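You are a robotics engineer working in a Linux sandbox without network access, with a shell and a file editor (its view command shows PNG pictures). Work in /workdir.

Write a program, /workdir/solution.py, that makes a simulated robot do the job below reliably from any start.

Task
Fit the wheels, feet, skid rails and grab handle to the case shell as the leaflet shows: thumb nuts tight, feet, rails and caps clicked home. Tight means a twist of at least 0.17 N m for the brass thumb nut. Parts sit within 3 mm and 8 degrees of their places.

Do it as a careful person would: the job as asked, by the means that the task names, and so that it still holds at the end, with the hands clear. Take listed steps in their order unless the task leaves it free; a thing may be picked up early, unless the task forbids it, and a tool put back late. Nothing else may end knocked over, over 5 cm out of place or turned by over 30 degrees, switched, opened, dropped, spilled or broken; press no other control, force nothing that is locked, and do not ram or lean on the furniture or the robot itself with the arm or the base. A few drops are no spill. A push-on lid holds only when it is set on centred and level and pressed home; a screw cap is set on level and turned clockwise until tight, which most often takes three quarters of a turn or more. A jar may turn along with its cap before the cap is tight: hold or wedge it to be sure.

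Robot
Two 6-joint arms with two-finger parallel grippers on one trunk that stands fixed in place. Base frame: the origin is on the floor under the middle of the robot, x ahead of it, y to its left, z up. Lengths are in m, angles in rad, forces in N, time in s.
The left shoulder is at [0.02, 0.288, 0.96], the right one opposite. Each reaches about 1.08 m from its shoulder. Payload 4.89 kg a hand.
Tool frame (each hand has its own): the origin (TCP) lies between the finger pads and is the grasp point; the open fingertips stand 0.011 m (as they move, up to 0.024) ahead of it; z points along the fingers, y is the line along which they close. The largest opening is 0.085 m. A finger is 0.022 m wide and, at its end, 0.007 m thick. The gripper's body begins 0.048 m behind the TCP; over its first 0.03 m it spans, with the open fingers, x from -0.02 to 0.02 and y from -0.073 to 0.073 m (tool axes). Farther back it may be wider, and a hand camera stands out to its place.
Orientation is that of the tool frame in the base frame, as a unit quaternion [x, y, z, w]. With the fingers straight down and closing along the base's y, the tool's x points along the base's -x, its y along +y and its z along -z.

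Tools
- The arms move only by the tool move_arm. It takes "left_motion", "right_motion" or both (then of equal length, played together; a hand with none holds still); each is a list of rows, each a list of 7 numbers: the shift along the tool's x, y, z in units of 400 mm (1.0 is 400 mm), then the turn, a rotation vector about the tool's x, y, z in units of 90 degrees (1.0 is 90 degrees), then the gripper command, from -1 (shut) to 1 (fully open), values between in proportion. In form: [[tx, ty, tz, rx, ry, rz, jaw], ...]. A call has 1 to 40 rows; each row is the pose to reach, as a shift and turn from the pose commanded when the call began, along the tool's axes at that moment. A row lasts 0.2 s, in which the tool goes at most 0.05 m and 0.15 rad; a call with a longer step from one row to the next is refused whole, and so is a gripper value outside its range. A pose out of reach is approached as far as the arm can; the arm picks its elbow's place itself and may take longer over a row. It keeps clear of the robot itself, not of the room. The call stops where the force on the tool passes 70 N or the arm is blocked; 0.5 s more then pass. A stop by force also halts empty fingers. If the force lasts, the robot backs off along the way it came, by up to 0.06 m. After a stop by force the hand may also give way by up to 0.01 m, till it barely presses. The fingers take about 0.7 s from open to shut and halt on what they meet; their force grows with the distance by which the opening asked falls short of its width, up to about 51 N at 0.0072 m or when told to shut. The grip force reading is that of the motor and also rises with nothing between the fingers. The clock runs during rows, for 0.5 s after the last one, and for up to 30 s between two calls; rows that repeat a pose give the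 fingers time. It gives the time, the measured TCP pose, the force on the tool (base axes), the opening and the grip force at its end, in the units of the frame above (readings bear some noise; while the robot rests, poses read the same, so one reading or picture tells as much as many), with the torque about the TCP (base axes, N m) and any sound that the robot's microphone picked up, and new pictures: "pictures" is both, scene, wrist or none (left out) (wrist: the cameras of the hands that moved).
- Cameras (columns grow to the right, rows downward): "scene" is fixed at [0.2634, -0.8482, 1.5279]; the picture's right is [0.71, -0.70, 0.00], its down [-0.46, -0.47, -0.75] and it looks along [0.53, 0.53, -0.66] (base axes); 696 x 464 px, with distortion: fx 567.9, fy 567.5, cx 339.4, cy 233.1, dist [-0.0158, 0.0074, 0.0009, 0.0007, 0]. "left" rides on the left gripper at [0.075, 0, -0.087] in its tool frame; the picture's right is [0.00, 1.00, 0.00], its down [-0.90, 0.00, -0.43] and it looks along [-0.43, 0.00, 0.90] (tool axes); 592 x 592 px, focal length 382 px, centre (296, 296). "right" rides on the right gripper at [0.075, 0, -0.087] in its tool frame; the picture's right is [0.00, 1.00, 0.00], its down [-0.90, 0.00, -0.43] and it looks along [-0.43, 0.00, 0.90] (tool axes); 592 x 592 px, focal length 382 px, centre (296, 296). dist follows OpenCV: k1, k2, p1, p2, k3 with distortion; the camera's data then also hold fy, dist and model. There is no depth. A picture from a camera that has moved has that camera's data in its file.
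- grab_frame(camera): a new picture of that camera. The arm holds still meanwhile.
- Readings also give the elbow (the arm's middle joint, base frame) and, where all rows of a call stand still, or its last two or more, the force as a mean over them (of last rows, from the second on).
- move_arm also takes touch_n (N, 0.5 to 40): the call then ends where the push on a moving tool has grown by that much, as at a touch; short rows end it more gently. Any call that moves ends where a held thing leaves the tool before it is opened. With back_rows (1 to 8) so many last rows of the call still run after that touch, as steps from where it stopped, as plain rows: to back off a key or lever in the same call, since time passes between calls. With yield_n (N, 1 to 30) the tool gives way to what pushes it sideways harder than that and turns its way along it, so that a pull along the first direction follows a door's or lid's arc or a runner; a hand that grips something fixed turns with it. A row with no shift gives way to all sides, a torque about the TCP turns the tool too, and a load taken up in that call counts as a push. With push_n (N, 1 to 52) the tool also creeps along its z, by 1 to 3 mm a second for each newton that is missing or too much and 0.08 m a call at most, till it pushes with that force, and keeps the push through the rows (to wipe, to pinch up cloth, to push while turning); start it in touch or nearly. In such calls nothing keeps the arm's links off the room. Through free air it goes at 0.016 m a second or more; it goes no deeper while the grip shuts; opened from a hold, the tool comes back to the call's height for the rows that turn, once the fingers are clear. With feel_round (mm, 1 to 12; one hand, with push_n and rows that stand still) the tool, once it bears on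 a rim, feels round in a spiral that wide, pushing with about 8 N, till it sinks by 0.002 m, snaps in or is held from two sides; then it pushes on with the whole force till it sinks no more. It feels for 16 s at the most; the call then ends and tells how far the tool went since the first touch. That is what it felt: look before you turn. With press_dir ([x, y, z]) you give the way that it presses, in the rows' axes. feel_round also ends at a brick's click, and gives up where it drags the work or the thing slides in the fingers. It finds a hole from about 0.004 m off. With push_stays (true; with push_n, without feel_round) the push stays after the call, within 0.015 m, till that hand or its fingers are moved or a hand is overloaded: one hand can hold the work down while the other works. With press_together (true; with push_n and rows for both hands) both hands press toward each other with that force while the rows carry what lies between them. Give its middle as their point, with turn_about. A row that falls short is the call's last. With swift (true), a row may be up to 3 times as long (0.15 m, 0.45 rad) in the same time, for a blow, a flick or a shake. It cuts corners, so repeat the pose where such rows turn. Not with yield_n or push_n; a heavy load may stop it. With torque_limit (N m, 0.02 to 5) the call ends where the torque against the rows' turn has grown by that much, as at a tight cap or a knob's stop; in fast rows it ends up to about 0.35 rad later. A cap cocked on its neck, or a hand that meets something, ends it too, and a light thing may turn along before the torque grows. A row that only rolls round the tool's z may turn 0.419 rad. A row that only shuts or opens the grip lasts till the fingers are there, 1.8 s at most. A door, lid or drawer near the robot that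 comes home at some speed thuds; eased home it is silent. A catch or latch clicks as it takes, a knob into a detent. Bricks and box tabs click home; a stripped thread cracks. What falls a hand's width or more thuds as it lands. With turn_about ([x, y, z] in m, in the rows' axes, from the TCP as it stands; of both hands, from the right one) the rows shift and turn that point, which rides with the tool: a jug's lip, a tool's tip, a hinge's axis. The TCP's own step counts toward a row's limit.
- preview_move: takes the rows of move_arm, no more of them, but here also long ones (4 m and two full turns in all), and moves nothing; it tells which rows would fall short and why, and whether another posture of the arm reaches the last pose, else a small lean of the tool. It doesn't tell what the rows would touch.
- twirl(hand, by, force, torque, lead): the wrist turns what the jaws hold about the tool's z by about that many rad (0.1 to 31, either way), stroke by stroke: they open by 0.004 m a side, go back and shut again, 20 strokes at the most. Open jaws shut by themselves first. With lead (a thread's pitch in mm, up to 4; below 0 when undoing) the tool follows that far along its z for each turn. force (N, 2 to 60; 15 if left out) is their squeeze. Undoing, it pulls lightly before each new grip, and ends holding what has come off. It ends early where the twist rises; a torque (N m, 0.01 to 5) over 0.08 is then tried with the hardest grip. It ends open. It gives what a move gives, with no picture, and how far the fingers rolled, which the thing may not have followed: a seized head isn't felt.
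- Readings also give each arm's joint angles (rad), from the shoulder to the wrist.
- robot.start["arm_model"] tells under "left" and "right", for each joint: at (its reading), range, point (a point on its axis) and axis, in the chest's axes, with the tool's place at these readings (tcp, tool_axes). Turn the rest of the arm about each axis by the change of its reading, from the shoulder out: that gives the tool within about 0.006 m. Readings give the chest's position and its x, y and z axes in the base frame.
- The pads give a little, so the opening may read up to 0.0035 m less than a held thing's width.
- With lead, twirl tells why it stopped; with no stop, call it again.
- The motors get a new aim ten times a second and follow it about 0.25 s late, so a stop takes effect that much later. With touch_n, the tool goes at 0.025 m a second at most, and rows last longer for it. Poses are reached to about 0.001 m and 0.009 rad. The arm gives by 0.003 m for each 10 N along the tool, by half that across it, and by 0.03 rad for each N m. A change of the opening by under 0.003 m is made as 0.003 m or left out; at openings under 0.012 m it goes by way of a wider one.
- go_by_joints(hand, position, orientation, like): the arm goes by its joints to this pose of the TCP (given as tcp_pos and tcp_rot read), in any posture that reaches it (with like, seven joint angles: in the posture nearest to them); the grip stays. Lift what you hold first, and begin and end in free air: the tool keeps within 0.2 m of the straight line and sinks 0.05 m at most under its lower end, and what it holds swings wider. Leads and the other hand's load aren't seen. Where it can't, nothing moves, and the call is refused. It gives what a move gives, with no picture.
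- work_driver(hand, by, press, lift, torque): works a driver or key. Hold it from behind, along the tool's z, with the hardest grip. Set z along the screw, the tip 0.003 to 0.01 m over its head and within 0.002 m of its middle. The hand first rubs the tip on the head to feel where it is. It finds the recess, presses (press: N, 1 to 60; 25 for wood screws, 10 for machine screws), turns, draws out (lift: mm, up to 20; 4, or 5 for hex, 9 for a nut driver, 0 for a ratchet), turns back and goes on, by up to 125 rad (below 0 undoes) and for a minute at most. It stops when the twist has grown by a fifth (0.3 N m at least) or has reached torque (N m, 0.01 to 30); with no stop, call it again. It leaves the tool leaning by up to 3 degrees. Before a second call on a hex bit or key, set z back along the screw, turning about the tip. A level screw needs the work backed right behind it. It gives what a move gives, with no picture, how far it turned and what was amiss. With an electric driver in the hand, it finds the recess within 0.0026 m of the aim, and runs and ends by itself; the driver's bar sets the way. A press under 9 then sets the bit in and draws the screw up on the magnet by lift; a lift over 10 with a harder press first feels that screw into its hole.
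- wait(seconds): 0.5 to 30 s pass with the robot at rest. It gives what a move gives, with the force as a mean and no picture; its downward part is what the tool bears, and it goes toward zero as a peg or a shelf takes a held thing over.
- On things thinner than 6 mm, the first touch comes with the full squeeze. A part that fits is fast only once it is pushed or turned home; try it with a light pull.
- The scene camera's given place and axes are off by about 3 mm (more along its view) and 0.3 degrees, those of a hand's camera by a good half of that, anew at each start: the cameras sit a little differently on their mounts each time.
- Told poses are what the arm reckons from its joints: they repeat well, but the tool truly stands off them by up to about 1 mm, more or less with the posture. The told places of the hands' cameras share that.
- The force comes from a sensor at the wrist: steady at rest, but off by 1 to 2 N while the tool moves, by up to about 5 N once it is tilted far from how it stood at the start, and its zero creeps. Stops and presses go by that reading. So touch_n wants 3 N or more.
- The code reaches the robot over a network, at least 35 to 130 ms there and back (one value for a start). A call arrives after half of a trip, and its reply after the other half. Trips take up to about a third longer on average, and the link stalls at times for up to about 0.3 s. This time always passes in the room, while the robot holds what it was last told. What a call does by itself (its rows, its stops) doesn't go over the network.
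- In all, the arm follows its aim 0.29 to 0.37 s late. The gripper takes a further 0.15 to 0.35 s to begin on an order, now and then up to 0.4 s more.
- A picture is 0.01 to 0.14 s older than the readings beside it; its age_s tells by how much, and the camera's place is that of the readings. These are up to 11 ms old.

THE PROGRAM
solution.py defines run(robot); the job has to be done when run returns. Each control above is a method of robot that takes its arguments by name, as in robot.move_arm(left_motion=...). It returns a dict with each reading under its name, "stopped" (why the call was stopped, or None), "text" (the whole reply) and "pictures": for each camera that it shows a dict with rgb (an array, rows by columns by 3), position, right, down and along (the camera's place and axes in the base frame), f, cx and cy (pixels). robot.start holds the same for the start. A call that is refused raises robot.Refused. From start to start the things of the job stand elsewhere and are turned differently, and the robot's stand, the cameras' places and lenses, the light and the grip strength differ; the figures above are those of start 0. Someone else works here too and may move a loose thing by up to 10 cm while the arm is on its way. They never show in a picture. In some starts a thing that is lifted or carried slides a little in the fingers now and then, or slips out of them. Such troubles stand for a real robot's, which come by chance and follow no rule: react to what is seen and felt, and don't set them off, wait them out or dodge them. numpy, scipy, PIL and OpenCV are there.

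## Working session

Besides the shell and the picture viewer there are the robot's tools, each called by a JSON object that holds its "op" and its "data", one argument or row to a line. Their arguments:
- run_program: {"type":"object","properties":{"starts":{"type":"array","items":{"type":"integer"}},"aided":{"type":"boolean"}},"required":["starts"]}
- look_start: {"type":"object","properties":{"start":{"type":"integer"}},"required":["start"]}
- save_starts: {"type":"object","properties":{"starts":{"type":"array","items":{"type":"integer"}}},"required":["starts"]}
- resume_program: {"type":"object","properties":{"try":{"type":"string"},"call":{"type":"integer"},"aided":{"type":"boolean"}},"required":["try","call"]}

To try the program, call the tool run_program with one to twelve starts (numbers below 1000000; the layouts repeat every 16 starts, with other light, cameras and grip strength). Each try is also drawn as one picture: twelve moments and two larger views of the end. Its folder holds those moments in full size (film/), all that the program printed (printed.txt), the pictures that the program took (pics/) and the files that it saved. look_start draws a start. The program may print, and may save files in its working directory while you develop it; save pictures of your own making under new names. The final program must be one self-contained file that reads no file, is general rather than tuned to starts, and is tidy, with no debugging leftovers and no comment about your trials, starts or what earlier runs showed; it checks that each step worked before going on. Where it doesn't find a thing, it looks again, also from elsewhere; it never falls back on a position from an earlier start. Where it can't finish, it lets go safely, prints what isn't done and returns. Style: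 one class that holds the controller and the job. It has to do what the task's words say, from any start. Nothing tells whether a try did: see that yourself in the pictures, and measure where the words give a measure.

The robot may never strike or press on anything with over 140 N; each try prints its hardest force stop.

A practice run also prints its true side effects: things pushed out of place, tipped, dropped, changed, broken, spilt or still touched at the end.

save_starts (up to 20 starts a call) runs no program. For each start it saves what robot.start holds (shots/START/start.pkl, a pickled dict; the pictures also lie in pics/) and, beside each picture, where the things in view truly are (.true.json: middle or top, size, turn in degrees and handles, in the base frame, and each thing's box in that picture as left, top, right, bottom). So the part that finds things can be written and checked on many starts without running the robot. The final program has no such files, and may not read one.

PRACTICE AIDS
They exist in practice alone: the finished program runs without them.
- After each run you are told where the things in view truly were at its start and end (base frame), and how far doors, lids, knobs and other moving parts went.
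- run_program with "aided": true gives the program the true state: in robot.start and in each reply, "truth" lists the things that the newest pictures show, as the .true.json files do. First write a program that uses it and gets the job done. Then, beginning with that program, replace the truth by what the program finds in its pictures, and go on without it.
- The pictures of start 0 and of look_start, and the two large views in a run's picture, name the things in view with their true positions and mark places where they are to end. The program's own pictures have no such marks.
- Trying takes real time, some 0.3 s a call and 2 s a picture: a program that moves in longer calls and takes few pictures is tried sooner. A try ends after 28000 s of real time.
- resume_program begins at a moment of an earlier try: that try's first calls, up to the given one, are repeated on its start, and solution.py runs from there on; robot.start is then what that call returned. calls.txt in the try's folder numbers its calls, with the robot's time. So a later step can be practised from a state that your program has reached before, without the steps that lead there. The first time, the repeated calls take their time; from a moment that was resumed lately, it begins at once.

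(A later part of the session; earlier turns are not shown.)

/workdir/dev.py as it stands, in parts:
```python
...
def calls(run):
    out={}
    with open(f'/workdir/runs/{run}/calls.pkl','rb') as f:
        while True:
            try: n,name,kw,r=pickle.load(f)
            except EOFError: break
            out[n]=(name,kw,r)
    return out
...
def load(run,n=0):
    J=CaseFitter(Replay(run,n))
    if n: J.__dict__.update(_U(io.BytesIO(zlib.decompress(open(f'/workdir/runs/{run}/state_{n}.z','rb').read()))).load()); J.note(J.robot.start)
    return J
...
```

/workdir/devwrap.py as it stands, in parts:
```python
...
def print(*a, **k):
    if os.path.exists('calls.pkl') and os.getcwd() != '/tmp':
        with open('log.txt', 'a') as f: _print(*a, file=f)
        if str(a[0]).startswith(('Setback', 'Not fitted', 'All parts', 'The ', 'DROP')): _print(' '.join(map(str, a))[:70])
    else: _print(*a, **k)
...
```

{"op": "run_program", "data": {
  "starts": [84,85,86,87,88,89,90,91,92,93,94,95]
}}

```text
start 84: the program ran to its end; ended at 1729 s after 589 calls; force stops 0; side effects: none; picture: runs/043_start84/film.png
truly, at the start (base frame, m): teal case shell middle [0.85, -0.046, 0.785], turned -84.0 degrees; black wheel housing middle [0.674, -0.049, 0.759], turned 0.0 degrees; orange case wheel middle [0.943, -0.309, 0.78], turned -174.0 degrees; grey axle keeper middle [0.91, 0.285, 0.759], turned -90.0 degrees; black wheel housing middle [1.002, 0.37, 0.759], turned 86.0 degrees; orange case wheel middle [0.952, -0.398, 0.78], turned -174.0 degrees; grey axle keeper middle [0.91, 0.195, 0.759], turned -90.0 degrees; black grab handle middle [0.743, -0.544, 0.757], turned 58.0 degrees; black case foot middle [0.834, -0.479, 0.754],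 turned -115.0 degrees; grey skid rail middle [0.739, 0.312, 0.748], turned -69.0 degrees; red handle cap middle [1.002, -0.233, 0.747], turned -98.0 degrees; black case foot middle [1.04, -0.416, 0.754], turned 85.0 degrees; grey skid rail middle [0.776, 0.421, 0.748], turned -98.0 degrees; red handle cap middle [0.691, -0.353, 0.747], turned -83.0 degrees; brass thumb nut middle [0.703, -0.149, 0.746], turned -174.0 degrees; brass thumb nut middle [0.75, -0.406, 0.746], turned 106.0 degrees
truly, at the end (base frame, m): teal case shell middle [0.737, -0.067, 0.785], turned -80.0 degrees; black wheel housing middle [0.743, 0.071, 0.799], turned 99.0 degrees; orange case wheel middle [0.789, -0.195, 0.814], turned -170.0 degrees; grey axle keeper middle [0.742, 0.07, 0.821], turned -80.0 degrees; black wheel housing middle [0.788, -0.195, 0.799], turned 100.0 degrees; orange case wheel middle [0.743, 0.07, 0.814], turned -171.0 degrees; grey axle keeper middle [0.788, -0.196, 0.821], turned -80.0 degrees; black grab handle middle [0.671, -0.079, 0.797], turned -80.0 degrees; black case foot middle [0.64, 0.053, 0.813], turned 117.0 degrees; grey skid rail middle [0.753, 0.009, 0.788], turned -81.0 degrees; red handle cap middle [0.68, -0.132, 0.794], turned -29.0 degrees; black case foot middle [0.685, -0.213, 0.813], turned -78.0 degrees; grey skid rail middle [0.777, -0.133, 0.788], turned 100.0 degrees; red handle cap middle [0.661, -0.025, 0.794], turned 19.0 degrees; brass thumb nut middle [0.737, -0.204, 0.83], turned -151.0 degrees; brass thumb nut middle [0.691, 0.062, 0.83], turned -52.0 degrees
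Setback: a part slipped from the left hand
Setback: a part slipped from the right hand
All parts are fitted.

start 85: the program ran to its end; ended at 2115 s after 704 calls; force stops 0; side effects: none; picture: runs/043_start85/film.png
truly, at the start (base frame, m): teal case shell middle [0.825, -0.05, 0.785], turned -90.0 degrees; black wheel housing middle [0.715, 0.219, 0.759], turned -133.0 degrees; orange case wheel middle [0.929, -0.302, 0.78], turned 163.0 degrees; grey axle keeper middle [0.926, 0.277, 0.759], turned -97.0 degrees; black wheel housing middle [0.711, 0.463, 0.759], turned -23.0 degrees; orange case wheel middle [0.902, -0.388, 0.78], turned 163.0 degrees; grey axle keeper middle [0.916, 0.188, 0.759], turned -97.0 degrees; black grab handle middle [0.85, -0.509, 0.757], turned -41.0 degrees; black case foot middle [0.694, -0.366, 0.754], turned 12.0 degrees; grey skid rail middle [0.759, 0.331, 0.748], turned -86.0 degrees; red handle cap middle [0.662, -0.258, 0.747], turned 106.0 degrees; black case foot middle [0.788, -0.357, 0.754], turned 77.0 degrees; grey skid rail middle [0.961, 0.395, 0.748], turned -65.0 degrees; red handle cap middle [0.735, -0.421, 0.747], turned -148.0 degrees; brass thumb nut middle [0.686, -0.094, 0.746], turned -44.0 degrees; brass thumb nut middle [1.034, -0.294, 0.746], turned 128.0 degrees
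truly, at the end (base frame, m): teal case shell middle [0.731, -0.049, 0.785], turned -93.0 degrees; black wheel housing middle [0.766, 0.085, 0.799], turned -93.0 degrees; orange case wheel middle [0.766, 0.085, 0.814], turned 177.0 degrees; grey axle keeper middle [0.753, -0.186, 0.821], turned -93.0 degrees; black wheel housing middle [0.753, -0.185, 0.799], turned 88.0 degrees; orange case wheel middle [0.754, -0.185, 0.814], turned 178.0 degrees; grey axle keeper middle [0.765, 0.085, 0.821], turned -92.0 degrees; black grab handle middle [0.664, -0.046, 0.797], turned 87.0 degrees; black case foot middle [0.661, 0.089, 0.813], turned -101.0 degrees; grey skid rail middle [0.756, -0.122, 0.788], turned -93.0 degrees; red handle cap middle [0.661, -0.1, 0.794], turned 148.0 degrees; black case foot middle [0.649, -0.18, 0.813], turned 76.0 degrees; grey skid rail middle [0.762, 0.022, 0.788], turned -93.0 degrees; red handle cap middle [0.666, 0.008, 0.794], turned -44.0 degrees; brass thumb nut middle [0.805, -0.187, 0.83], turned 95.0 degrees; brass thumb nut middle [0.701, -0.183, 0.83], turned -88.0 degrees
Setback: a part slipped from the left hand
Setback: the thumb nut has tilted in the fingers
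Setback: a part slipped from the left hand
All parts are fitted.

start 86: the program ran to its end; ended at 1500 s after 560 calls; force stops 0; side effects: none; picture: runs/043_start86/film.png
truly, at the start (base frame, m): teal case shell middle [0.839, -0.051, 0.785], turned -84.0 degrees; black wheel housing middle [0.676, 0.11, 0.759], turned -6.0 degrees; orange case wheel middle [0.928, -0.3, 0.78], turned -179.0 degrees; grey axle keeper middle [0.915, 0.282, 0.759], turned -90.0 degrees; black wheel housing middle [0.844, 0.462, 0.759], turned 55.0 degrees; orange case wheel middle [0.93, -0.39, 0.78], turned -179.0 degrees; grey axle keeper middle [0.916, 0.192, 0.759], turned -90.0 degrees; black grab handle middle [0.686, -0.423, 0.757], turned 76.0 degrees; black case foot middle [0.83, -0.438, 0.754], turned -7.0 degrees; grey skid rail middle [0.698, 0.303, 0.748], turned -80.0 degrees; red handle cap middle [0.781, -0.547, 0.747], turned 23.0 degrees; black case foot middle [1.005, -0.304, 0.754], turned 84.0 degrees; grey skid rail middle [0.729, 0.244, 0.748], turned -101.0 degrees; red handle cap middle [0.802, -0.312, 0.747], turned -50.0 degrees; brass thumb nut middle [0.661, -0.222, 0.746], turned 176.0 degrees; brass thumb nut middle [0.746, -0.32, 0.746], turned 40.0 degrees
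truly, at the end (base frame, m): teal case shell middle [0.743, -0.089, 0.785], turned -86.0 degrees; black wheel housing middle [0.781, -0.221, 0.799], turned -86.0 degrees; orange case wheel middle [0.781, -0.222, 0.814], turned -176.0 degrees; grey axle keeper middle [0.762, 0.048, 0.821], turned -86.0 degrees; black wheel housing middle [0.762, 0.048, 0.799], turned 94.0 degrees; orange case wheel middle [0.763, 0.048, 0.814], turned -176.0 degrees; grey axle keeper middle [0.78, -0.222, 0.821], turned -86.0 degrees; black grab handle middle [0.675, -0.093, 0.797], turned 94.0 degrees; black case foot middle [0.677, -0.229, 0.813], turned 97.0 degrees; grey skid rail middle [0.776, -0.159, 0.788], turned 94.0 degrees; red handle cap middle [0.672, -0.04, 0.794], turned 133.0 degrees; black case foot middle [0.658, 0.04, 0.813], turned 124.0 degrees; grey skid rail middle [0.766, -0.015, 0.788], turned -86.0 degrees; red handle cap middle [0.679, -0.148, 0.794], turned 46.0 degrees; brass thumb nut middle [0.729, -0.225, 0.83], turned -19.0 degrees; brass thumb nut middle [0.71, 0.044, 0.83], turned -135.0 degrees
All parts are fitted.

start 87: the program ran to its end; ended at 2224 s after 601 calls; force stops 0; side effects: tr nut1 on the floor; picture: runs/043_start87/film.png
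truly, at the start (base frame, m): teal case shell middle [0.797, -0.094, 0.785], turned 173.0 degrees; black wheel housing middle [0.701, 0.138, 0.759], turned 63.0 degrees; orange case wheel middle [0.933, -0.395, 0.78], turned -157.0 degrees; grey axle keeper middle [0.996, 0.219, 0.759], turned -106.0 degrees; black wheel housing middle [0.797, 0.254, 0.759], turned 122.0 degrees; orange case wheel middle [0.969, -0.478, 0.78], turned -157.0 degrees; grey axle keeper middle [0.971, 0.133, 0.759], turned -106.0 degrees; black grab handle middle [0.648, -0.332, 0.757], turned 103.0 degrees; black case foot middle [0.827, -0.453, 0.754], turned -3.0 degrees; grey skid rail middle [0.88, 0.438, 0.748], turned -142.0 degrees; red handle cap middle [0.984, -0.284, 0.747], turned 76.0 degrees; black case foot middle [0.866, -0.278, 0.754], turned 116.0 degrees; grey skid rail middle [0.68, 0.34, 0.748], turned -6.0 degrees; red handle cap middle [0.732, -0.478, 0.747], turned 82.0 degrees; brass thumb nut middle [1.024, -0.097, 0.746], turned 42.0 degrees; brass thumb nut middle [0.679, -0.493, 0.746], turned -139.0 degrees
truly, at the end (base frame, m): teal case shell middle [0.741, 0.007, 0.785], turned 95.0 degrees; black wheel housing middle [0.702, 0.139, 0.799], turned -86.0 degrees; grey axle keeper middle [0.725, -0.13, 0.821], turned -85.0 degrees; black wheel housing middle [0.725, -0.13, 0.799], turned 96.0 degrees; orange case wheel middle [0.701, 0.14, 0.814], turned 5.0 degrees; grey axle keeper middle [0.701, 0.14, 0.821], turned -85.0 degrees; black grab handle middle [0.648, -0.332, 0.757], turned 103.0 degrees; black case foot middle [0.827, -0.453, 0.754], turned -3.0 degrees; grey skid rail middle [0.88, 0.438, 0.748], turned -142.0 degrees; red handle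 cap middle [0.984, -0.284, 0.747], turned 76.0 degrees; black case foot middle [0.866, -0.278, 0.754], turned 116.0 degrees; grey skid rail middle [0.68, 0.34, 0.748], turned -6.0 degrees; red handle cap middle [0.732, -0.478, 0.747], turned 82.0 degrees; brass thumb nut middle [0.363, -0.379, 0.012], turned 37.0 degrees; brass thumb nut middle [0.673, -0.134, 0.83], turned 169.0 degrees
Setback: a part slipped from the right hand
Setback: a part slipped from the right hand
Setback: no thumb nut is to be seen
Setback: no thumb nut is to be seen
Setback: no thumb nut is to be seen
Setback: no thumb nut is to be seen
Setback: no thumb nut is to be seen
Setback: no thumb nut is to be seen
Setback: no thumb nut is to be seen
Setback: no thumb nut is to be seen
Setback: no thumb nut is to be seen
Setback: no thumb nut is to be seen
Setback: no thumb nut is to be seen
Setback: no thumb nut is to be seen
Setback: no thumb nut is to be seen
Setback: no thumb nut is to be seen
Setback: no thumb nut is to be seen
Setback: no thumb nut is to be seen
Setback: no thumb nut is to be seen
Setback: no thumb nut is to be seen
Setback: no thumb nut is to be seen
Setback: no thumb nut is to be seen
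Not fitted: 1 x thumb nut, 2 x foot, 2 x rail, 1 x handle, 2 x cap

start 88: the program ran to its end; ended at 1528 s after 544 calls; force stops 0; side effects: none; picture: runs/043_start88/film.png
truly, at the start (base frame, m): teal case shell middle [0.819, -0.041, 0.785], turned -90.0 degrees; black wheel housing middle [0.738, 0.194, 0.759], turned -65.0 degrees; orange case wheel middle [1.0, -0.31, 0.78], turned 177.0 degrees; grey axle keeper middle [0.92, 0.312, 0.759], turned -68.0 degrees; black wheel housing middle [0.673, -0.035, 0.759], turned 176.0 degrees; orange case wheel middle [0.996, -0.4, 0.78], turned 177.0 degrees; grey axle keeper middle [0.953, 0.229, 0.759], turned -68.0 degrees; black grab handle middle [0.681, -0.221, 0.757], turned -88.0 degrees; black case foot middle [0.984, -0.199, 0.754], turned 67.0 degrees; grey skid rail middle [0.759, 0.322, 0.748], turned 65.0 degrees; red handle cap middle [0.678, -0.483, 0.747], turned 127.0 degrees; black case foot middle [0.869, -0.568, 0.754], turned 169.0 degrees; grey skid rail middle [0.868, 0.417, 0.748], turned -82.0 degrees; red handle cap middle [0.73, -0.378, 0.747], turned 71.0 degrees; brass thumb nut middle [0.816, -0.439, 0.746], turned 67.0 degrees; brass thumb nut middle [0.839, -0.319, 0.746], turned 128.0 degrees
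truly, at the end (base frame, m): teal case shell middle [0.724, -0.06, 0.785], turned -92.0 degrees; black wheel housing middle [0.757, 0.074, 0.799], turned -92.0 degrees; orange case wheel middle [0.757, 0.074, 0.814], turned 178.0 degrees; grey axle keeper middle [0.757, 0.074, 0.821], turned -92.0 degrees; black wheel housing middle [0.747, -0.195, 0.799], turned 88.0 degrees; orange case wheel middle [0.747, -0.196, 0.814], turned 178.0 degrees; grey axle keeper middle [0.747, -0.196, 0.821], turned -92.0 degrees; black grab handle middle [0.656, -0.057, 0.797], turned 88.0 degrees; black case foot middle [0.653, 0.078, 0.813], turned -95.0 degrees; grey skid rail middle [0.749, -0.133, 0.788], turned 88.0 degrees; red handle cap middle [0.658, -0.004, 0.794], turned -125.0 degrees; black case foot middle [0.643, -0.192, 0.813], turned 76.0 degrees; grey skid rail middle [0.754, 0.011, 0.788], turned -92.0 degrees; red handle cap middle [0.654, -0.112, 0.794], turned 172.0 degrees; brass thumb nut middle [0.705, 0.076, 0.83], turned -111.0 degrees; brass thumb nut middle [0.799, -0.198, 0.83], turned -70.0 degrees
All parts are fitted.

start 89: the program ran to its end; ended at 1854 s after 630 calls; force stops 0; side effects: none; picture: runs/043_start89/film.png
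truly, at the start (base frame, m): teal case shell middle [0.899, 0.003, 0.785], turned 90.0 degrees; black wheel housing middle [0.654, 0.118, 0.759], turned 9.0 degrees; orange case wheel middle [0.928, -0.239, 0.78], turned -171.0 degrees; grey axle keeper middle [0.939, 0.333, 0.759], turned -87.0 degrees; black wheel housing middle [0.714, 0.31, 0.759], turned 84.0 degrees; orange case wheel middle [0.942, -0.328, 0.78], turned -171.0 degrees; grey axle keeper middle [0.943, 0.243, 0.759], turned -87.0 degrees; black grab handle middle [0.793, -0.325, 0.757], turned 41.0 degrees; black case foot middle [0.625, -0.135, 0.754], turned 61.0 degrees; grey skid rail middle [0.736, 0.196, 0.748], turned 164.0 degrees; red handle cap middle [0.755, -0.508, 0.747], turned 137.0 degrees; black case foot middle [0.876, -0.446, 0.754], turned -152.0 degrees; grey skid rail middle [0.893, 0.493, 0.748], turned 147.0 degrees; red handle cap middle [1.028, -0.201, 0.747], turned 141.0 degrees; brass thumb nut middle [0.67, -0.035, 0.746], turned -84.0 degrees; brass thumb nut middle [0.737, -0.19, 0.746], turned -159.0 degrees
truly, at the end (base frame, m): teal case shell middle [0.771, -0.018, 0.785], turned 107.0 degrees; black wheel housing middle [0.782, -0.155, 0.799], turned -73.0 degrees; orange case wheel middle [0.705, 0.104, 0.814], turned -163.0 degrees; grey axle keeper middle [0.704, 0.103, 0.821], turned -73.0 degrees; black wheel housing middle [0.705, 0.103, 0.799], turned 107.0 degrees; orange case wheel middle [0.783, -0.155, 0.814], turned -163.0 degrees; grey axle keeper middle [0.783, -0.155, 0.821], turned -73.0 degrees; black grab handle middle [0.836, 0.002, 0.797], turned 106.0 degrees; black case foot middle [0.882, -0.126, 0.813], turned -83.0 degrees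; grey skid rail middle [0.723, 0.043, 0.788], turned 107.0 degrees; red handle cap middle [0.82, 0.053, 0.794], turned -101.0 degrees; black case foot middle [0.805, 0.133, 0.813], turned -72.0 degrees; grey skid rail middle [0.764, -0.095, 0.788], turned 107.0 degrees; red handle cap middle [0.851, -0.051, 0.794], turned -141.0 degrees; brass thumb nut middle [0.733, -0.171, 0.83], turned -76.0 degrees; brass thumb nut middle [0.755, 0.118, 0.83], turned 24.0 degrees
Setback: the thumb nut is not in the fingers
Setback: the thumb nut is not at its seat
All parts are fitted.

start 90: the program ran to its end; ended at 1546 s after 592 calls; force stops 0; side effects: none; picture: runs/043_start90/film.png
truly, at the start (base frame, m): teal case shell middle [0.866, -0.056, 0.785], turned 94.0 degrees; black wheel housing middle [0.758, 0.187, 0.759], turned -83.0 degrees; orange case wheel middle [0.937, -0.336, 0.78], turned -157.0 degrees; grey axle keeper middle [0.955, 0.313, 0.759], turned -93.0 degrees; black wheel housing middle [0.765, 0.265, 0.759], turned -88.0 degrees; orange case wheel middle [0.972, -0.419, 0.78], turned -157.0 degrees; grey axle keeper middle [0.95, 0.223, 0.759], turned -93.0 degrees; black grab handle middle [0.707, -0.31, 0.757], turned -167.0 degrees; black case foot middle [0.832, -0.332, 0.754], turned 122.0 degrees; grey skid rail middle [0.695, 0.314, 0.748], turned -92.0 degrees; red handle cap middle [0.924, -0.544, 0.747], turned -8.0 degrees; black case foot middle [1.014, -0.207, 0.754], turned -92.0 degrees; grey skid rail middle [0.75, 0.371, 0.748], turned -93.0 degrees; red handle cap middle [0.811, -0.546, 0.747], turned -92.0 degrees; brass thumb nut middle [0.684, -0.226, 0.746], turned 63.0 degrees; brass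 thumb nut middle [0.807, -0.491, 0.746], turned -3.0 degrees
truly, at the end (base frame, m): teal case shell middle [0.734, 0.003, 0.785], turned 92.0 degrees; black wheel housing middle [0.71, -0.133, 0.799], turned 92.0 degrees; orange case wheel middle [0.71, -0.133, 0.814], turned -178.0 degrees; grey axle keeper middle [0.701, 0.137, 0.821], turned -88.0 degrees; black wheel housing middle [0.702, 0.137, 0.799], turned -88.0 degrees; orange case wheel middle [0.702, 0.137, 0.814], turned 2.0 degrees; grey axle keeper middle [0.709, -0.133, 0.821], turned -88.0 degrees; black grab handle middle [0.801, 0.005, 0.797], turned -88.0 degrees; black case foot middle [0.814, -0.13, 0.813], turned -59.0 degrees; grey skid rail middle [0.708, -0.07, 0.788], turned -89.0 degrees; red handle cap middle [0.8, 0.059, 0.794], turned 100.0 degrees; black case foot middle [0.805, 0.14, 0.813], turned -89.0 degrees; grey skid rail middle [0.703, 0.074, 0.788], turned -88.0 degrees; red handle cap middle [0.803, -0.049, 0.794], turned 16.0 degrees; brass thumb nut middle [0.649, 0.135, 0.83], turned -103.0 degrees; brass thumb nut middle [0.762, -0.131, 0.83], turned -177.0 degrees
All parts are fitted.

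start 91: the program ran to its end; ended at 1765 s after 568 calls; force stops 0; side effects: none; picture: runs/043_start91/film.png
truly, at the start (base frame, m): teal case shell middle [0.82, -0.16, 0.785], turned -90.0 degrees; black wheel housing middle [0.713, 0.368, 0.759], turned 32.0 degrees; orange case wheel middle [0.925, -0.435, 0.78], turned 178.0 degrees; grey axle keeper middle [0.899, 0.213, 0.759], turned -90.0 degrees; black wheel housing middle [0.745, 0.092, 0.759], turned -177.0 degrees; orange case wheel middle [0.922, -0.525, 0.78], turned 178.0 degrees; grey axle keeper middle [0.898, 0.123, 0.759], turned -90.0 degrees; black grab handle middle [0.719, -0.544, 0.757], turned 30.0 degrees; black case foot middle [0.986, -0.323, 0.754], turned -142.0 degrees; grey skid rail middle [0.725, 0.23, 0.748], turned 118.0 degrees; red handle cap middle [0.66, -0.183, 0.747], turned -161.0 degrees; black case foot middle [0.772, -0.666, 0.754], turned 142.0 degrees; grey skid rail middle [0.85, 0.348, 0.748], turned 87.0 degrees; red handle cap middle [0.655, -0.421, 0.747], turned 54.0 degrees; brass thumb nut middle [0.996, -0.438, 0.746], turned -49.0 degrees; brass thumb nut middle [0.911, -0.603, 0.746], turned 90.0 degrees
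truly, at the end (base frame, m): teal case shell middle [0.721, -0.122, 0.785], turned -92.0 degrees; black wheel housing middle [0.753, 0.012, 0.799], turned -92.0 degrees; orange case wheel middle [0.744, -0.258, 0.814], turned 178.0 degrees; grey axle keeper middle [0.754, 0.013, 0.821], turned -92.0 degrees; black wheel housing middle [0.744, -0.258, 0.799], turned 88.0 degrees; orange case wheel middle [0.753, 0.012, 0.814], turned 178.0 degrees; grey axle keeper middle [0.744, -0.258, 0.821], turned -92.0 degrees; black grab handle middle [0.653, -0.12, 0.797], turned 88.0 degrees; black case foot middle [0.649, 0.016, 0.813], turned 103.0 degrees; grey skid rail middle [0.746, -0.195, 0.788], turned -92.0 degrees; red handle cap middle [0.655, -0.066, 0.794], turned -91.0 degrees; black case foot middle [0.64, -0.254, 0.813], turned -86.0 degrees; grey skid rail middle [0.751, -0.051, 0.788], turned 88.0 degrees; red handle cap middle [0.651, -0.174, 0.794], turned 157.0 degrees; brass thumb nut middle [0.701, 0.014, 0.83], turned -66.0 degrees; brass thumb nut middle [0.692, -0.256, 0.83], turned -83.0 degrees
Setback: a part slipped from the left hand
Setback: a part slipped from the right hand
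All parts are fitted.

start 92: the program ran to its end; ended at 1729 s after 563 calls; force stops 0; side effects: none; picture: runs/043_start92/film.png
truly, at the start (base frame, m): teal case shell middle [0.841, -0.064, 0.785], turned -86.0 degrees; black wheel housing middle [0.681, 0.071, 0.759], turned 7.0 degrees; orange case wheel middle [0.937, -0.315, 0.78], turned 180.0 degrees; grey axle keeper middle [1.03, 0.279, 0.759], turned -98.0 degrees; black wheel housing middle [0.844, 0.268, 0.759], turned -106.0 degrees; orange case wheel middle [0.937, -0.405, 0.78], turned 180.0 degrees; grey axle keeper middle [1.018, 0.189, 0.759], turned -98.0 degrees; black grab handle middle [0.701, -0.555, 0.757], turned -156.0 degrees; black case foot middle [0.663, -0.113, 0.754], turned 108.0 degrees; grey skid rail middle [0.766, 0.343, 0.748], turned -102.0 degrees; red handle cap middle [0.655, -0.283, 0.747], turned -24.0 degrees; black case foot middle [0.807, -0.303, 0.754], turned 112.0 degrees; grey skid rail middle [0.765, 0.498, 0.748], turned -16.0 degrees; red handle cap middle [0.702, -0.364, 0.747], turned -155.0 degrees; brass thumb nut middle [1.007, -0.499, 0.746], turned 33.0 degrees; brass thumb nut middle [0.743, -0.311, 0.746], turned 145.0 degrees
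truly, at the end (base frame, m): teal case shell middle [0.725, -0.063, 0.785], turned -88.0 degrees; black wheel housing middle [0.757, -0.197, 0.799], turned -88.0 degrees; orange case wheel middle [0.757, -0.197, 0.814], turned -178.0 degrees; grey axle keeper middle [0.748, 0.073, 0.821], turned -88.0 degrees; black wheel housing middle [0.749, 0.072, 0.799], turned -88.0 degrees; orange case wheel middle [0.749, 0.072, 0.814], turned -178.0 degrees; grey axle keeper middle [0.757, -0.197, 0.821], turned -88.0 degrees; black grab handle middle [0.657, -0.065, 0.797], turned -89.0 degrees; black case foot middle [0.645, 0.069, 0.813], turned 126.0 degrees; grey skid rail middle [0.75, 0.01, 0.788], turned -89.0 degrees; red handle cap middle [0.658, -0.119, 0.794], turned 39.0 degrees; black case foot middle [0.653, -0.201, 0.813], turned -77.0 degrees; grey skid rail middle [0.755, -0.134, 0.788], turned -88.0 degrees; red handle cap middle [0.655, -0.011, 0.794], turned -63.0 degrees; brass thumb nut middle [0.8, 0.074, 0.83], turned -156.0 degrees; brass thumb nut middle [0.809, -0.196, 0.83], turned -52.0 degrees
Setback: the thumb nut has moved
All parts are fitted.

start 93: the program ran to its end; ended at 2832 s after 731 calls; force stops 0; side effects: none; picture: runs/043_start93/film.png
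truly, at the start (base frame, m): teal case shell middle [0.866, -0.052, 0.785], turned -93.0 degrees; black wheel housing middle [0.792, 0.167, 0.759], turned -84.0 degrees; orange case wheel middle [0.994, -0.316, 0.78], turned 174.0 degrees; grey axle keeper middle [1.013, 0.287, 0.759], turned -84.0 degrees; black wheel housing middle [0.815, 0.247, 0.759], turned -83.0 degrees; orange case wheel middle [0.984, -0.406, 0.78], turned 174.0 degrees; grey axle keeper middle [1.023, 0.197, 0.759], turned -84.0 degrees; black grab handle middle [0.705, -0.374, 0.757], turned 100.0 degrees; black case foot middle [0.702, -0.167, 0.754], turned 32.0 degrees; grey skid rail middle [0.745, 0.4, 0.748], turned -87.0 degrees; red handle cap middle [0.807, -0.53, 0.747], turned 175.0 degrees; black case foot middle [1.076, -0.13, 0.754], turned 83.0 degrees; grey skid rail middle [0.813, 0.314, 0.748], turned -94.0 degrees; red handle cap middle [0.761, -0.504, 0.747], turned 53.0 degrees; brass thumb nut middle [0.717, 0.027, 0.746], turned -167.0 degrees; brass thumb nut middle [0.846, -0.41, 0.746], turned 44.0 degrees
truly, at the end (base frame, m): teal case shell middle [0.77, -0.013, 0.785], turned -95.0 degrees; black wheel housing middle [0.787, -0.149, 0.799], turned -94.0 degrees; orange case wheel middle [0.809, 0.12, 0.814], turned 176.0 degrees; grey axle keeper middle [0.809, 0.12, 0.821], turned -94.0 degrees; black wheel housing middle [0.809, 0.12, 0.799], turned -95.0 degrees; orange case wheel middle [0.787, -0.15, 0.814], turned 175.0 degrees; grey axle keeper middle [0.787, -0.149, 0.821], turned -94.0 degrees; black grab handle middle [0.705, -0.374, 0.757], turned 100.0 degrees; black case foot middle [0.683, -0.141, 0.813], turned 109.0 degrees; grey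 skid rail middle [0.745, 0.4, 0.748], turned -87.0 degrees; red handle cap middle [0.807, -0.53, 0.747], turned 175.0 degrees; black case foot middle [1.105, -0.134, 0.754], turned -126.0 degrees; grey skid rail middle [0.813, 0.314, 0.748], turned -94.0 degrees; red handle cap middle [0.761, -0.504, 0.747], turned 53.0 degrees; brass thumb nut middle [0.86, 0.115, 0.83], turned -127.0 degrees; brass thumb nut middle [0.839, -0.154, 0.83], turned -119.0 degrees
Setback: the housing has moved
Setback: the thumb nut is not in the fingers
Setback: the thumb nut is not at its seat
Setback: a part slipped from the right hand
Setback: no way to bring the foot to its seat
Setback: no way to bring the foot to its seat
Setback: no way to bring the foot to its seat
Setback: no way to bring the foot to its seat
Setback: no way to bring the foot to its seat
Setback: no way to bring the foot to its seat
Setback: no way to bring the foot to its seat
Setback: no way to bring the foot to its seat
Setback: no way to bring the foot to its seat
Setback: no way to bring the foot to its seat
Setback: no way to bring the foot to its seat
Setback: no way to bring the foot to its seat
Setback: no way to bring the foot to its seat
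Setback: no way to bring the foot to its seat
Setback: no way to bring the foot to its seat
Setback: no way to bring the foot to its seat
Setback: no way to bring the foot to its seat
Setback: no way to bring the foot to its seat
Setback: no way to bring the foot to its seat
Not fitted: 1 x foot, 2 x rail, 1 x handle, 2 x cap

start 94: the program ran to its end; ended at 1797 s after 610 calls; force stops 0; side effects: none; picture: runs/043_start94/film.png
truly, at the start (base frame, m): teal case shell middle [0.848, -0.048, 0.785], turned 91.0 degrees; black wheel housing middle [0.731, 0.196, 0.759], turned -80.0 degrees; orange case wheel middle [0.938, -0.289, 0.78], turned -172.0 degrees; grey axle keeper middle [0.897, 0.312, 0.759], turned -81.0 degrees; black wheel housing middle [0.667, 0.472, 0.759], turned 166.0 degrees; orange case wheel middle [0.951, -0.378, 0.78], turned -172.0 degrees; grey axle keeper middle [0.911, 0.223, 0.759], turned -81.0 degrees; black grab handle middle [0.684, -0.416, 0.757], turned -104.0 degrees; black case foot middle [0.714, -0.552, 0.754], turned -54.0 degrees; grey skid rail middle [0.71, 0.318, 0.748], turned -107.0 degrees; red handle cap middle [0.826, -0.483, 0.747], turned 95.0 degrees; black case foot middle [0.704, -0.242, 0.754], turned -86.0 degrees; grey skid rail middle [0.792, 0.443, 0.748], turned 96.0 degrees; red handle cap middle [0.641, -0.281, 0.747], turned -129.0 degrees; brass thumb nut middle [0.936, -0.492, 0.746], turned -22.0 degrees; brass thumb nut middle [0.773, -0.378, 0.746], turned -104.0 degrees
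truly, at the end (base frame, m): teal case shell middle [0.73, -0.027, 0.785], turned 89.0 degrees; black wheel housing middle [0.704, 0.109, 0.799], turned -91.0 degrees; orange case wheel middle [0.701, -0.161, 0.814], turned 180.0 degrees; grey axle keeper middle [0.703, 0.109, 0.821], turned -91.0 degrees; black wheel housing middle [0.7, -0.161, 0.799], turned -90.0 degrees; orange case wheel middle [0.703, 0.109, 0.814], turned 179.0 degrees; grey axle keeper middle [0.7, -0.161, 0.821], turned -91.0 degrees; black grab handle middle [0.797, -0.028, 0.797], turned -91.0 degrees; black case foot middle [0.804, -0.163, 0.813], turned -72.0 degrees; grey skid rail middle [0.701, -0.098, 0.788], turned -91.0 degrees; red handle cap middle [0.798, 0.026, 0.794], turned -161.0 degrees; black case foot middle [0.807, 0.107, 0.813], turned 163.0 degrees; grey skid rail middle [0.702, 0.046, 0.788], turned 89.0 degrees; red handle cap middle [0.797, -0.082, 0.794], turned -42.0 degrees; brass thumb nut middle [0.752, -0.162, 0.83], turned 160.0 degrees; brass thumb nut middle [0.755, 0.108, 0.83], turned 81.0 degrees
Setback: the housing has moved
Setback: a part slipped from the right hand
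Setback: a part slipped from the right hand
All parts are fitted.

start 95: the program ran to its end; ended at 1844 s after 624 calls; force stops 0; side effects: none; picture: runs/043_start95/film.png
truly, at the start (base frame, m): teal case shell middle [0.813, -0.04, 0.785], turned 180.0 degrees; black wheel housing middle [0.719, 0.122, 0.759], turned 84.0 degrees; orange case wheel middle [1.048, -0.286, 0.78], turned 167.0 degrees; grey axle keeper middle [0.941, 0.289, 0.759], turned -87.0 degrees; black wheel housing middle [0.93, 0.434, 0.759], turned -131.0 degrees; orange case wheel middle [1.027, -0.374, 0.78], turned 167.0 degrees; grey axle keeper middle [0.945, 0.199, 0.759], turned -87.0 degrees; black grab handle middle [0.683, -0.34, 0.757], turned -91.0 degrees; black case foot middle [0.933, -0.438, 0.754], turned 75.0 degrees; grey skid rail middle [0.699, 0.294, 0.748], turned 77.0 degrees; red handle cap middle [0.76, -0.204, 0.747], turned 164.0 degrees; black case foot middle [0.832, -0.212, 0.754], turned -120.0 degrees; grey skid rail middle [0.748, 0.416, 0.748], turned -13.0 degrees; red handle cap middle [0.747, -0.33, 0.747], turned 140.0 degrees; brass thumb nut middle [0.95, -0.193, 0.746], turned 105.0 degrees; brass thumb nut middle [0.656, -0.219, 0.746], turned -105.0 degrees
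truly, at the end (base frame, m): teal case shell middle [0.73, 0.006, 0.785], turned 101.0 degrees; black wheel housing middle [0.677, 0.134, 0.799], turned -79.0 degrees; orange case wheel middle [0.677, 0.135, 0.814], turned -169.0 degrees; grey axle keeper middle [0.677, 0.134, 0.821], turned -79.0 degrees; black wheel housing middle [0.727, -0.131, 0.799], turned -79.0 degrees; orange case wheel middle [0.727, -0.131, 0.814], turned -169.0 degrees; grey axle keeper middle [0.728, -0.131, 0.821], turned 101.0 degrees; black grab handle middle [0.797, 0.019, 0.797], turned 100.0 degrees; black case foot middle [0.83, -0.112, 0.813], turned -75.0 degrees; grey skid rail middle [0.716, -0.07, 0.788], turned 101.0 degrees; red handle cap middle [0.807, -0.034, 0.794], turned -98.0 degrees; black case foot middle [0.779, 0.153, 0.813], turned -56.0 degrees; grey skid rail middle [0.689, 0.072, 0.788], turned -79.0 degrees; red handle cap middle [0.787, 0.072, 0.794], turned -117.0 degrees; brass thumb nut middle [0.728, 0.143, 0.83], turned 96.0 degrees; brass thumb nut middle [0.626, 0.124, 0.83], turned -25.0 degrees
Setback: the shell is not where it was
Setback: a part slipped from the left hand
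Setback: the thumb nut has moved
All parts are fitted.
```

```bash
cd /workdir && cmp solution.py final_043.py && ls runs/043_start87 runs/043_start93 | head -30; ls runs/043_start87/pics | wc -l; head -5 runs/043_start87/calls.txt | cut -c1-300; grep -n "left the tool\|thud" runs/043_start*/calls.txt | cut -c1-260 | head -40
```

```text
runs/043_start87:
calls.txt
film
film.png
pics
printed.txt
solution.py

runs/043_start93:
calls.txt
film
film.png
pics
printed.txt
solution.py
632
1 4.2 s move_arm
2 8.6 s move_arm
3 13.3 s move_arm
4 16.7 s move_arm
5 21.4 s move_arm
```

View /workdir/runs/043_start93/film.png

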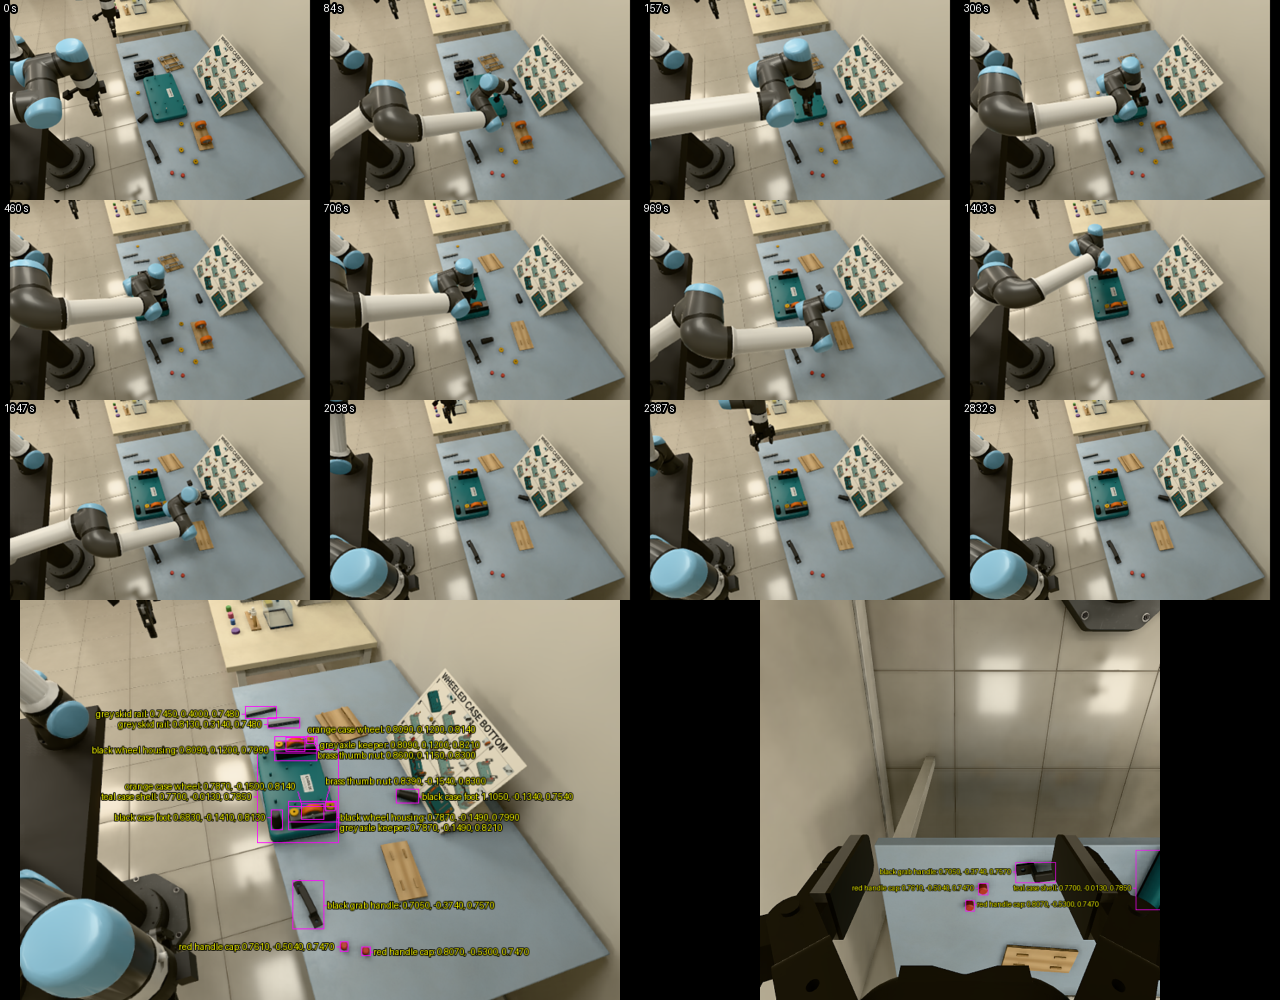

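```bash
cd /workdir && ls runs/043_start93/pics | head -8; cat runs/043_start93/pics/$(ls runs/043_start93/pics | grep json | sed -n 5p); python - <<'E'
import glob,json,os
for R in ('043_start93','043_start87'):
    L=[l.split() for l in open(f'/workdir/runs/{R}/calls.txt')]
    print(R,len(L),[ (l[0],l[1]) for l in L[::40]])
    fs=sorted(glob.glob(f'/workdir/runs/{R}/pics/*.json'),key=lambda f:int(os.path.basename(f).split('_')[0]))
    for f in fs:
        d=json.load(open(f)); p=d['position']; a=d['along']
        n=int(os.path.basename(f).split('_')[0])
        if R.endswith('93') and 125<n<200 or R.endswith('87') and 60<n<135: print(os.path.basename(f)[:-5],[round(x,3) for x in p],[round(x,2) for x in a])
E
```

```text
000_left.json
000_left.png
000_right.json
000_right.png
000_scene.json
000_scene.png
002_right.json
002_right.png
{"position": [0.6915, -0.1364, 1.1229], "right": [-0.6409, 0.7676, 0.0034], "down": [0.6284, 0.5221, 0.5767], "along": [0.4409, 0.3718, -0.817], "f": 382.3, "cx": 296.0, "cy": 296.0, "age_s": 0.027}043_start93 731 [('1', '3.4'), ('41', '246.0'), ('81', '382.9'), ('121', '514.4'), ('161', '619.6'), ('201', '736.1'), ('241', '844.4'), ('281', '1017.6'), ('321', '1128.4'), ('361', '1253.9'), ('401', '1386.3'), ('441', '1498.6'), ('481', '1620.1'), ('521', '1785.0'), ('561', '1990.1'), ('601', '2188.9'), ('641', '2386.8'), ('681', '2579.8'), ('721', '2784.4')]
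127_right [0.813, -0.184, 0.901] [0.43, -0.02, -0.9]
132_right [0.713, -0.011, 1.112] [0.43, -0.0, -0.9]
134_right [0.975, -0.419, 0.975] [-0.09, -0.16, -0.98]
136_right [0.89, -0.393, 0.917] [0.58, -0.07, -0.81]
139_right [0.891, -0.393, 0.888] [0.57, -0.07, -0.82]
140_right [0.726, -0.144, 0.989] [0.35, -0.01, -0.94]
142_right [0.727, -0.145, 0.959] [0.34, -0.01, -0.94]
148_right [0.726, -0.145, 1.001] [0.35, -0.01, -0.94]
151_right [0.99, -0.332, 0.975] [-0.05, -0.18, -0.98]
153_right [0.899, -0.304, 0.917] [0.58, -0.06, -0.82]
155_right [0.899, -0.304, 0.887] [0.58, -0.07, -0.81]
156_right [0.717, 0.129, 0.971] [0.58, -0.03, -0.81]
158_right [0.715, 0.125, 0.938] [0.58, -0.02, -0.81]
165_right [0.715, 0.126, 0.979] [0.58, -0.02, -0.82]
168_left [1.0, 0.307, 0.984] [-0.09, 0.16, -0.98]
170_left [0.91, 0.276, 0.874] [0.64, 0.08, -0.76]
173_left [0.91, 0.276, 0.844] [0.64, 0.08, -0.76]
174_left [0.706, 0.129, 0.958] [0.65, -0.04, -0.76]
176_left [0.706, 0.128, 0.928] [0.65, -0.04, -0.76]
182_left [0.706, 0.128, 0.969] [0.65, -0.04, -0.76]
184_left [1.01, 0.217, 0.984] [-0.08, 0.16, -0.98]
187_left [0.914, 0.186, 0.864] [0.71, 0.08, -0.7]
189_left [0.914, 0.186, 0.835] [0.71, 0.09, -0.7]
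190_left [0.679, -0.142, 0.95] [0.71, -0.04, -0.7]
192_left [0.68, -0.141, 0.917] [0.71, -0.04, -0.7]
198_left [0.68, -0.141, 0.961] [0.71, -0.05, -0.71]
043_start87 601 [('1', '4.2'), ('41', '154.3'), ('81', '273.6'), ('121', '388.1'), ('161', '491.6'), ('201', '617.3'), ('241', '799.2'), ('281', '900.0'), ('321', '1025.2'), ('361', '1123.6'), ('401', '1300.4'), ('441', '1480.3'), ('481', '1669.8'), ('521', '1852.2'), ('561', '2036.9'), ('601', '2224.2')]
062_right [0.707, 0.196, 0.835] [0.6, 0.38, -0.7]
063_right [0.916, -0.243, 0.968] [0.08, 0.7, -0.71]
066_right [0.916, -0.245, 0.934] [0.08, 0.71, -0.7]
073_right [0.915, -0.245, 0.935] [0.08, 0.71, -0.7]
074_right [0.77, -0.08, 1.111] [-0.16, 0.09, -0.98]
076_right [0.651, -0.182, 0.931] [0.05, 0.42, -0.9]
078_right [0.648, -0.182, 0.901] [0.06, 0.43, -0.9]
084_right [0.683, 0.018, 1.111] [0.42, -0.11, -0.9]
087_right [0.931, -0.379, 0.975] [-0.0, 0.18, -0.98]
088_right [0.864, -0.427, 0.932] [0.39, 0.17, -0.9]
091_right [0.864, -0.428, 0.902] [0.4, 0.18, -0.9]
092_right [0.646, -0.135, 0.982] [0.43, 0.02, -0.9]
094_right [0.644, -0.135, 0.949] [0.46, 0.02, -0.89]
101_right [0.648, -0.136, 0.999] [0.42, 0.03, -0.91]
104_right [0.995, -0.464, 0.973] [-0.37, -0.21, -0.9]
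105_right [1.026, -0.453, 0.938] [-0.32, -0.14, -0.94]
107_right [1.026, -0.454, 0.909] [-0.32, -0.14, -0.94]
110_right [0.634, 0.134, 0.987] [0.35, 0.03, -0.94]
112_right [0.635, 0.132, 0.958] [0.36, 0.04, -0.93]
119_right [0.635, 0.132, 1.001] [0.36, 0.04, -0.93]
121_left [0.88, 0.156, 0.964] [0.62, -0.17, -0.76]
123_left [0.882, 0.159, 0.88] [0.56, -0.17, -0.81]
125_left [0.882, 0.158, 0.851] [0.56, -0.16, -0.82]
126_left [0.609, 0.129, 0.966] [0.57, 0.05, -0.82]
128_left [0.607, 0.131, 0.935] [0.57, 0.05, -0.82]
```

View /workdir/runs/043_start87/film.png

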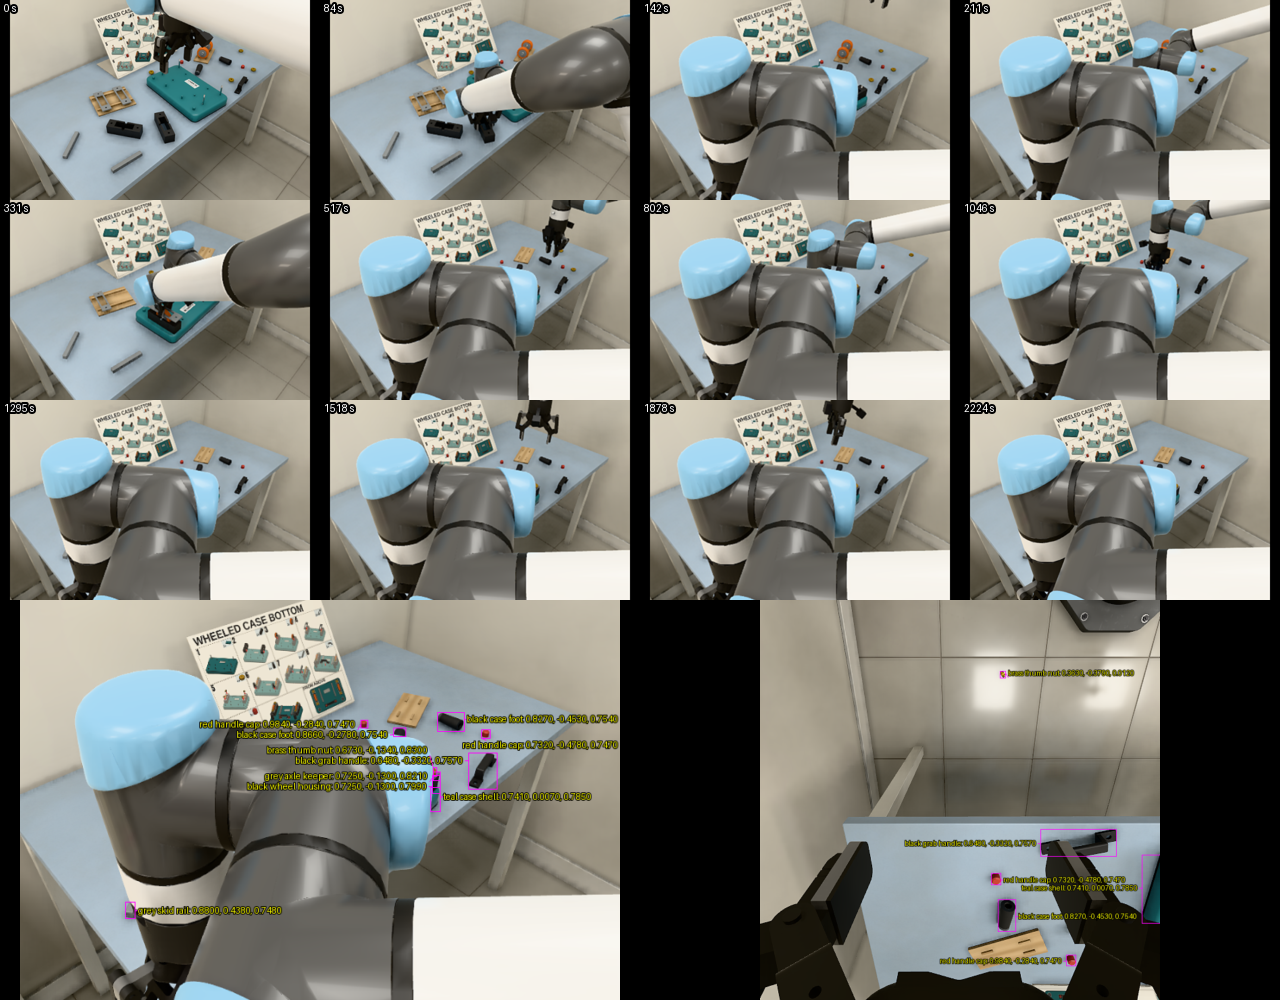

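```bash
cd /workdir && python - <<'E'
import glob,json,os
for R,lo,hi in (('043_start93',440,505),('043_start87',150,400)):
    fs=sorted(glob.glob(f'/workdir/runs/{R}/pics/*.json'),key=lambda f:int(os.path.basename(f).split('_')[0]))
    print(R, fs[-1])
    for f in fs:
        d=json.load(open(f)); p=d['position']; a=d['along']
        n=int(os.path.basename(f).split('_')[0])
        if lo<n<hi and p[2]<1.1: print(os.path.basename(f)[:-5],[round(x,3) for x in p],[round(x,2) for x in a])
E
```

```text
043_start93 /workdir/runs/043_start93/pics/791_left.json
442_right [0.698, -0.25, 0.932] [0.22, 0.39, -0.9]
443_right [0.645, -0.26, 0.873] [0.39, 0.21, -0.9]
445_right [0.645, -0.263, 0.852] [0.39, 0.23, -0.89]
447_right [0.83, 0.145, 0.984] [-0.42, -0.11, -0.9]
449_right [0.831, 0.145, 0.954] [-0.43, -0.11, -0.9]
494_right [0.832, 0.116, 1.001] [-0.42, 0.05, -0.9]
497_right [0.76, -0.339, 0.951] [0.43, -0.0, -0.9]
498_right [0.727, -0.34, 0.888] [0.38, -0.0, -0.92]
500_right [0.727, -0.34, 0.859] [0.38, 0.01, -0.93]
501_right [0.68, -0.195, 0.888] [0.27, -0.25, -0.93]
043_start87 /workdir/runs/043_start87/pics/664_left.json
152_right [0.674, -0.333, 0.924] [0.43, -0.0, -0.9]
153_right [0.629, -0.334, 0.883] [0.43, 0.0, -0.9]
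156_right [0.629, -0.333, 0.853] [0.43, 0.0, -0.9]
159_right [0.745, -0.136, 0.984] [-0.43, 0.01, -0.91]
161_right [0.744, -0.137, 0.953] [-0.42, 0.01, -0.91]
209_right [0.742, -0.154, 1.001] [-0.42, 0.11, -0.9]
213_right [0.648, -0.487, 0.924] [0.41, -0.11, -0.9]
214_right [0.604, -0.476, 0.884] [0.41, -0.1, -0.9]
216_right [0.604, -0.477, 0.852] [0.42, -0.1, -0.9]
234_right [0.802, -0.604, 0.925] [0.37, -0.21, -0.9]
235_right [0.764, -0.583, 0.883] [0.37, -0.22, -0.9]
237_right [0.763, -0.582, 0.853] [0.37, -0.22, -0.9]
255_right [0.568, -0.708, 0.892] [0.82, -0.0, -0.57]
256_right [0.648, -0.775, 0.919] [0.32, 0.56, -0.76]
257_right [0.705, -0.645, 0.924] [-0.02, -0.08, -1.0]
259_right [0.686, -0.08, 1.004] [0.05, -0.05, -1.0]
260_right [0.733, -0.204, 0.999] [-0.0, 0.65, -0.76]
261_right [0.716, -0.064, 1.004] [0.02, -0.07, -1.0]
265_right [1.008, -0.106, 0.927] [-0.16, -0.1, -0.98]
266_right [1.042, -0.087, 0.909] [-0.01, -0.0, -1.0]
268_right [1.042, -0.088, 0.879] [-0.01, -0.0, -1.0]
270_right [0.723, -0.253, 0.91] [-0.01, -0.02, -1.0]
275_right [0.665, -0.256, 0.917] [0.65, -0.0, -0.76]
276_right [0.723, -0.332, 0.916] [0.16, 0.63, -0.76]
278_right [0.739, -0.239, 0.933] [-0.05, 0.18, -0.98]
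280_right [0.713, -0.256, 0.925] [0.43, -0.01, -0.9]
281_right [0.667, -0.257, 0.883] [0.43, 0.01, -0.9]
283_right [0.669, -0.255, 0.853] [0.43, -0.01, -0.9]
286_right [0.718, 0.158, 0.985] [-0.41, -0.13, -0.9]
289_right [0.72, 0.16, 0.953] [-0.4, -0.14, -0.9]
331_right [0.722, 0.145, 1.002] [-0.43, -0.06, -0.9]
334_right [0.705, -0.709, 0.926] [0.18, -0.01, -0.98]
335_right [0.733, -0.682, 0.902] [-0.49, -0.28, -0.83]
337_right [0.733, -0.682, 0.872] [-0.5, -0.28, -0.82]
340_right [0.807, -0.561, 0.786] [-0.69, -0.69, -0.23]
346_right [0.648, -0.673, 0.928] [0.07, 0.02, -1.0]
347_right [0.648, -0.674, 0.928] [0.08, 0.02, -1.0]
348_right [0.711, -0.578, 0.923] [-0.0, -0.65, -0.76]
350_right [0.692, -0.648, 0.925] [0.43, 0.0, -0.9]
351_right [0.639, -0.65, 0.88] [0.48, 0.01, -0.88]
353_right [0.64, -0.65, 0.85] [0.48, 0.01, -0.88]
357_right [0.855, -0.131, 0.98] [-0.49, 0.02, -0.87]
359_right [0.856, -0.13, 0.95] [-0.48, 0.02, -0.88]
364_right [0.855, -0.129, 0.95] [-0.48, 0.02, -0.88]
```

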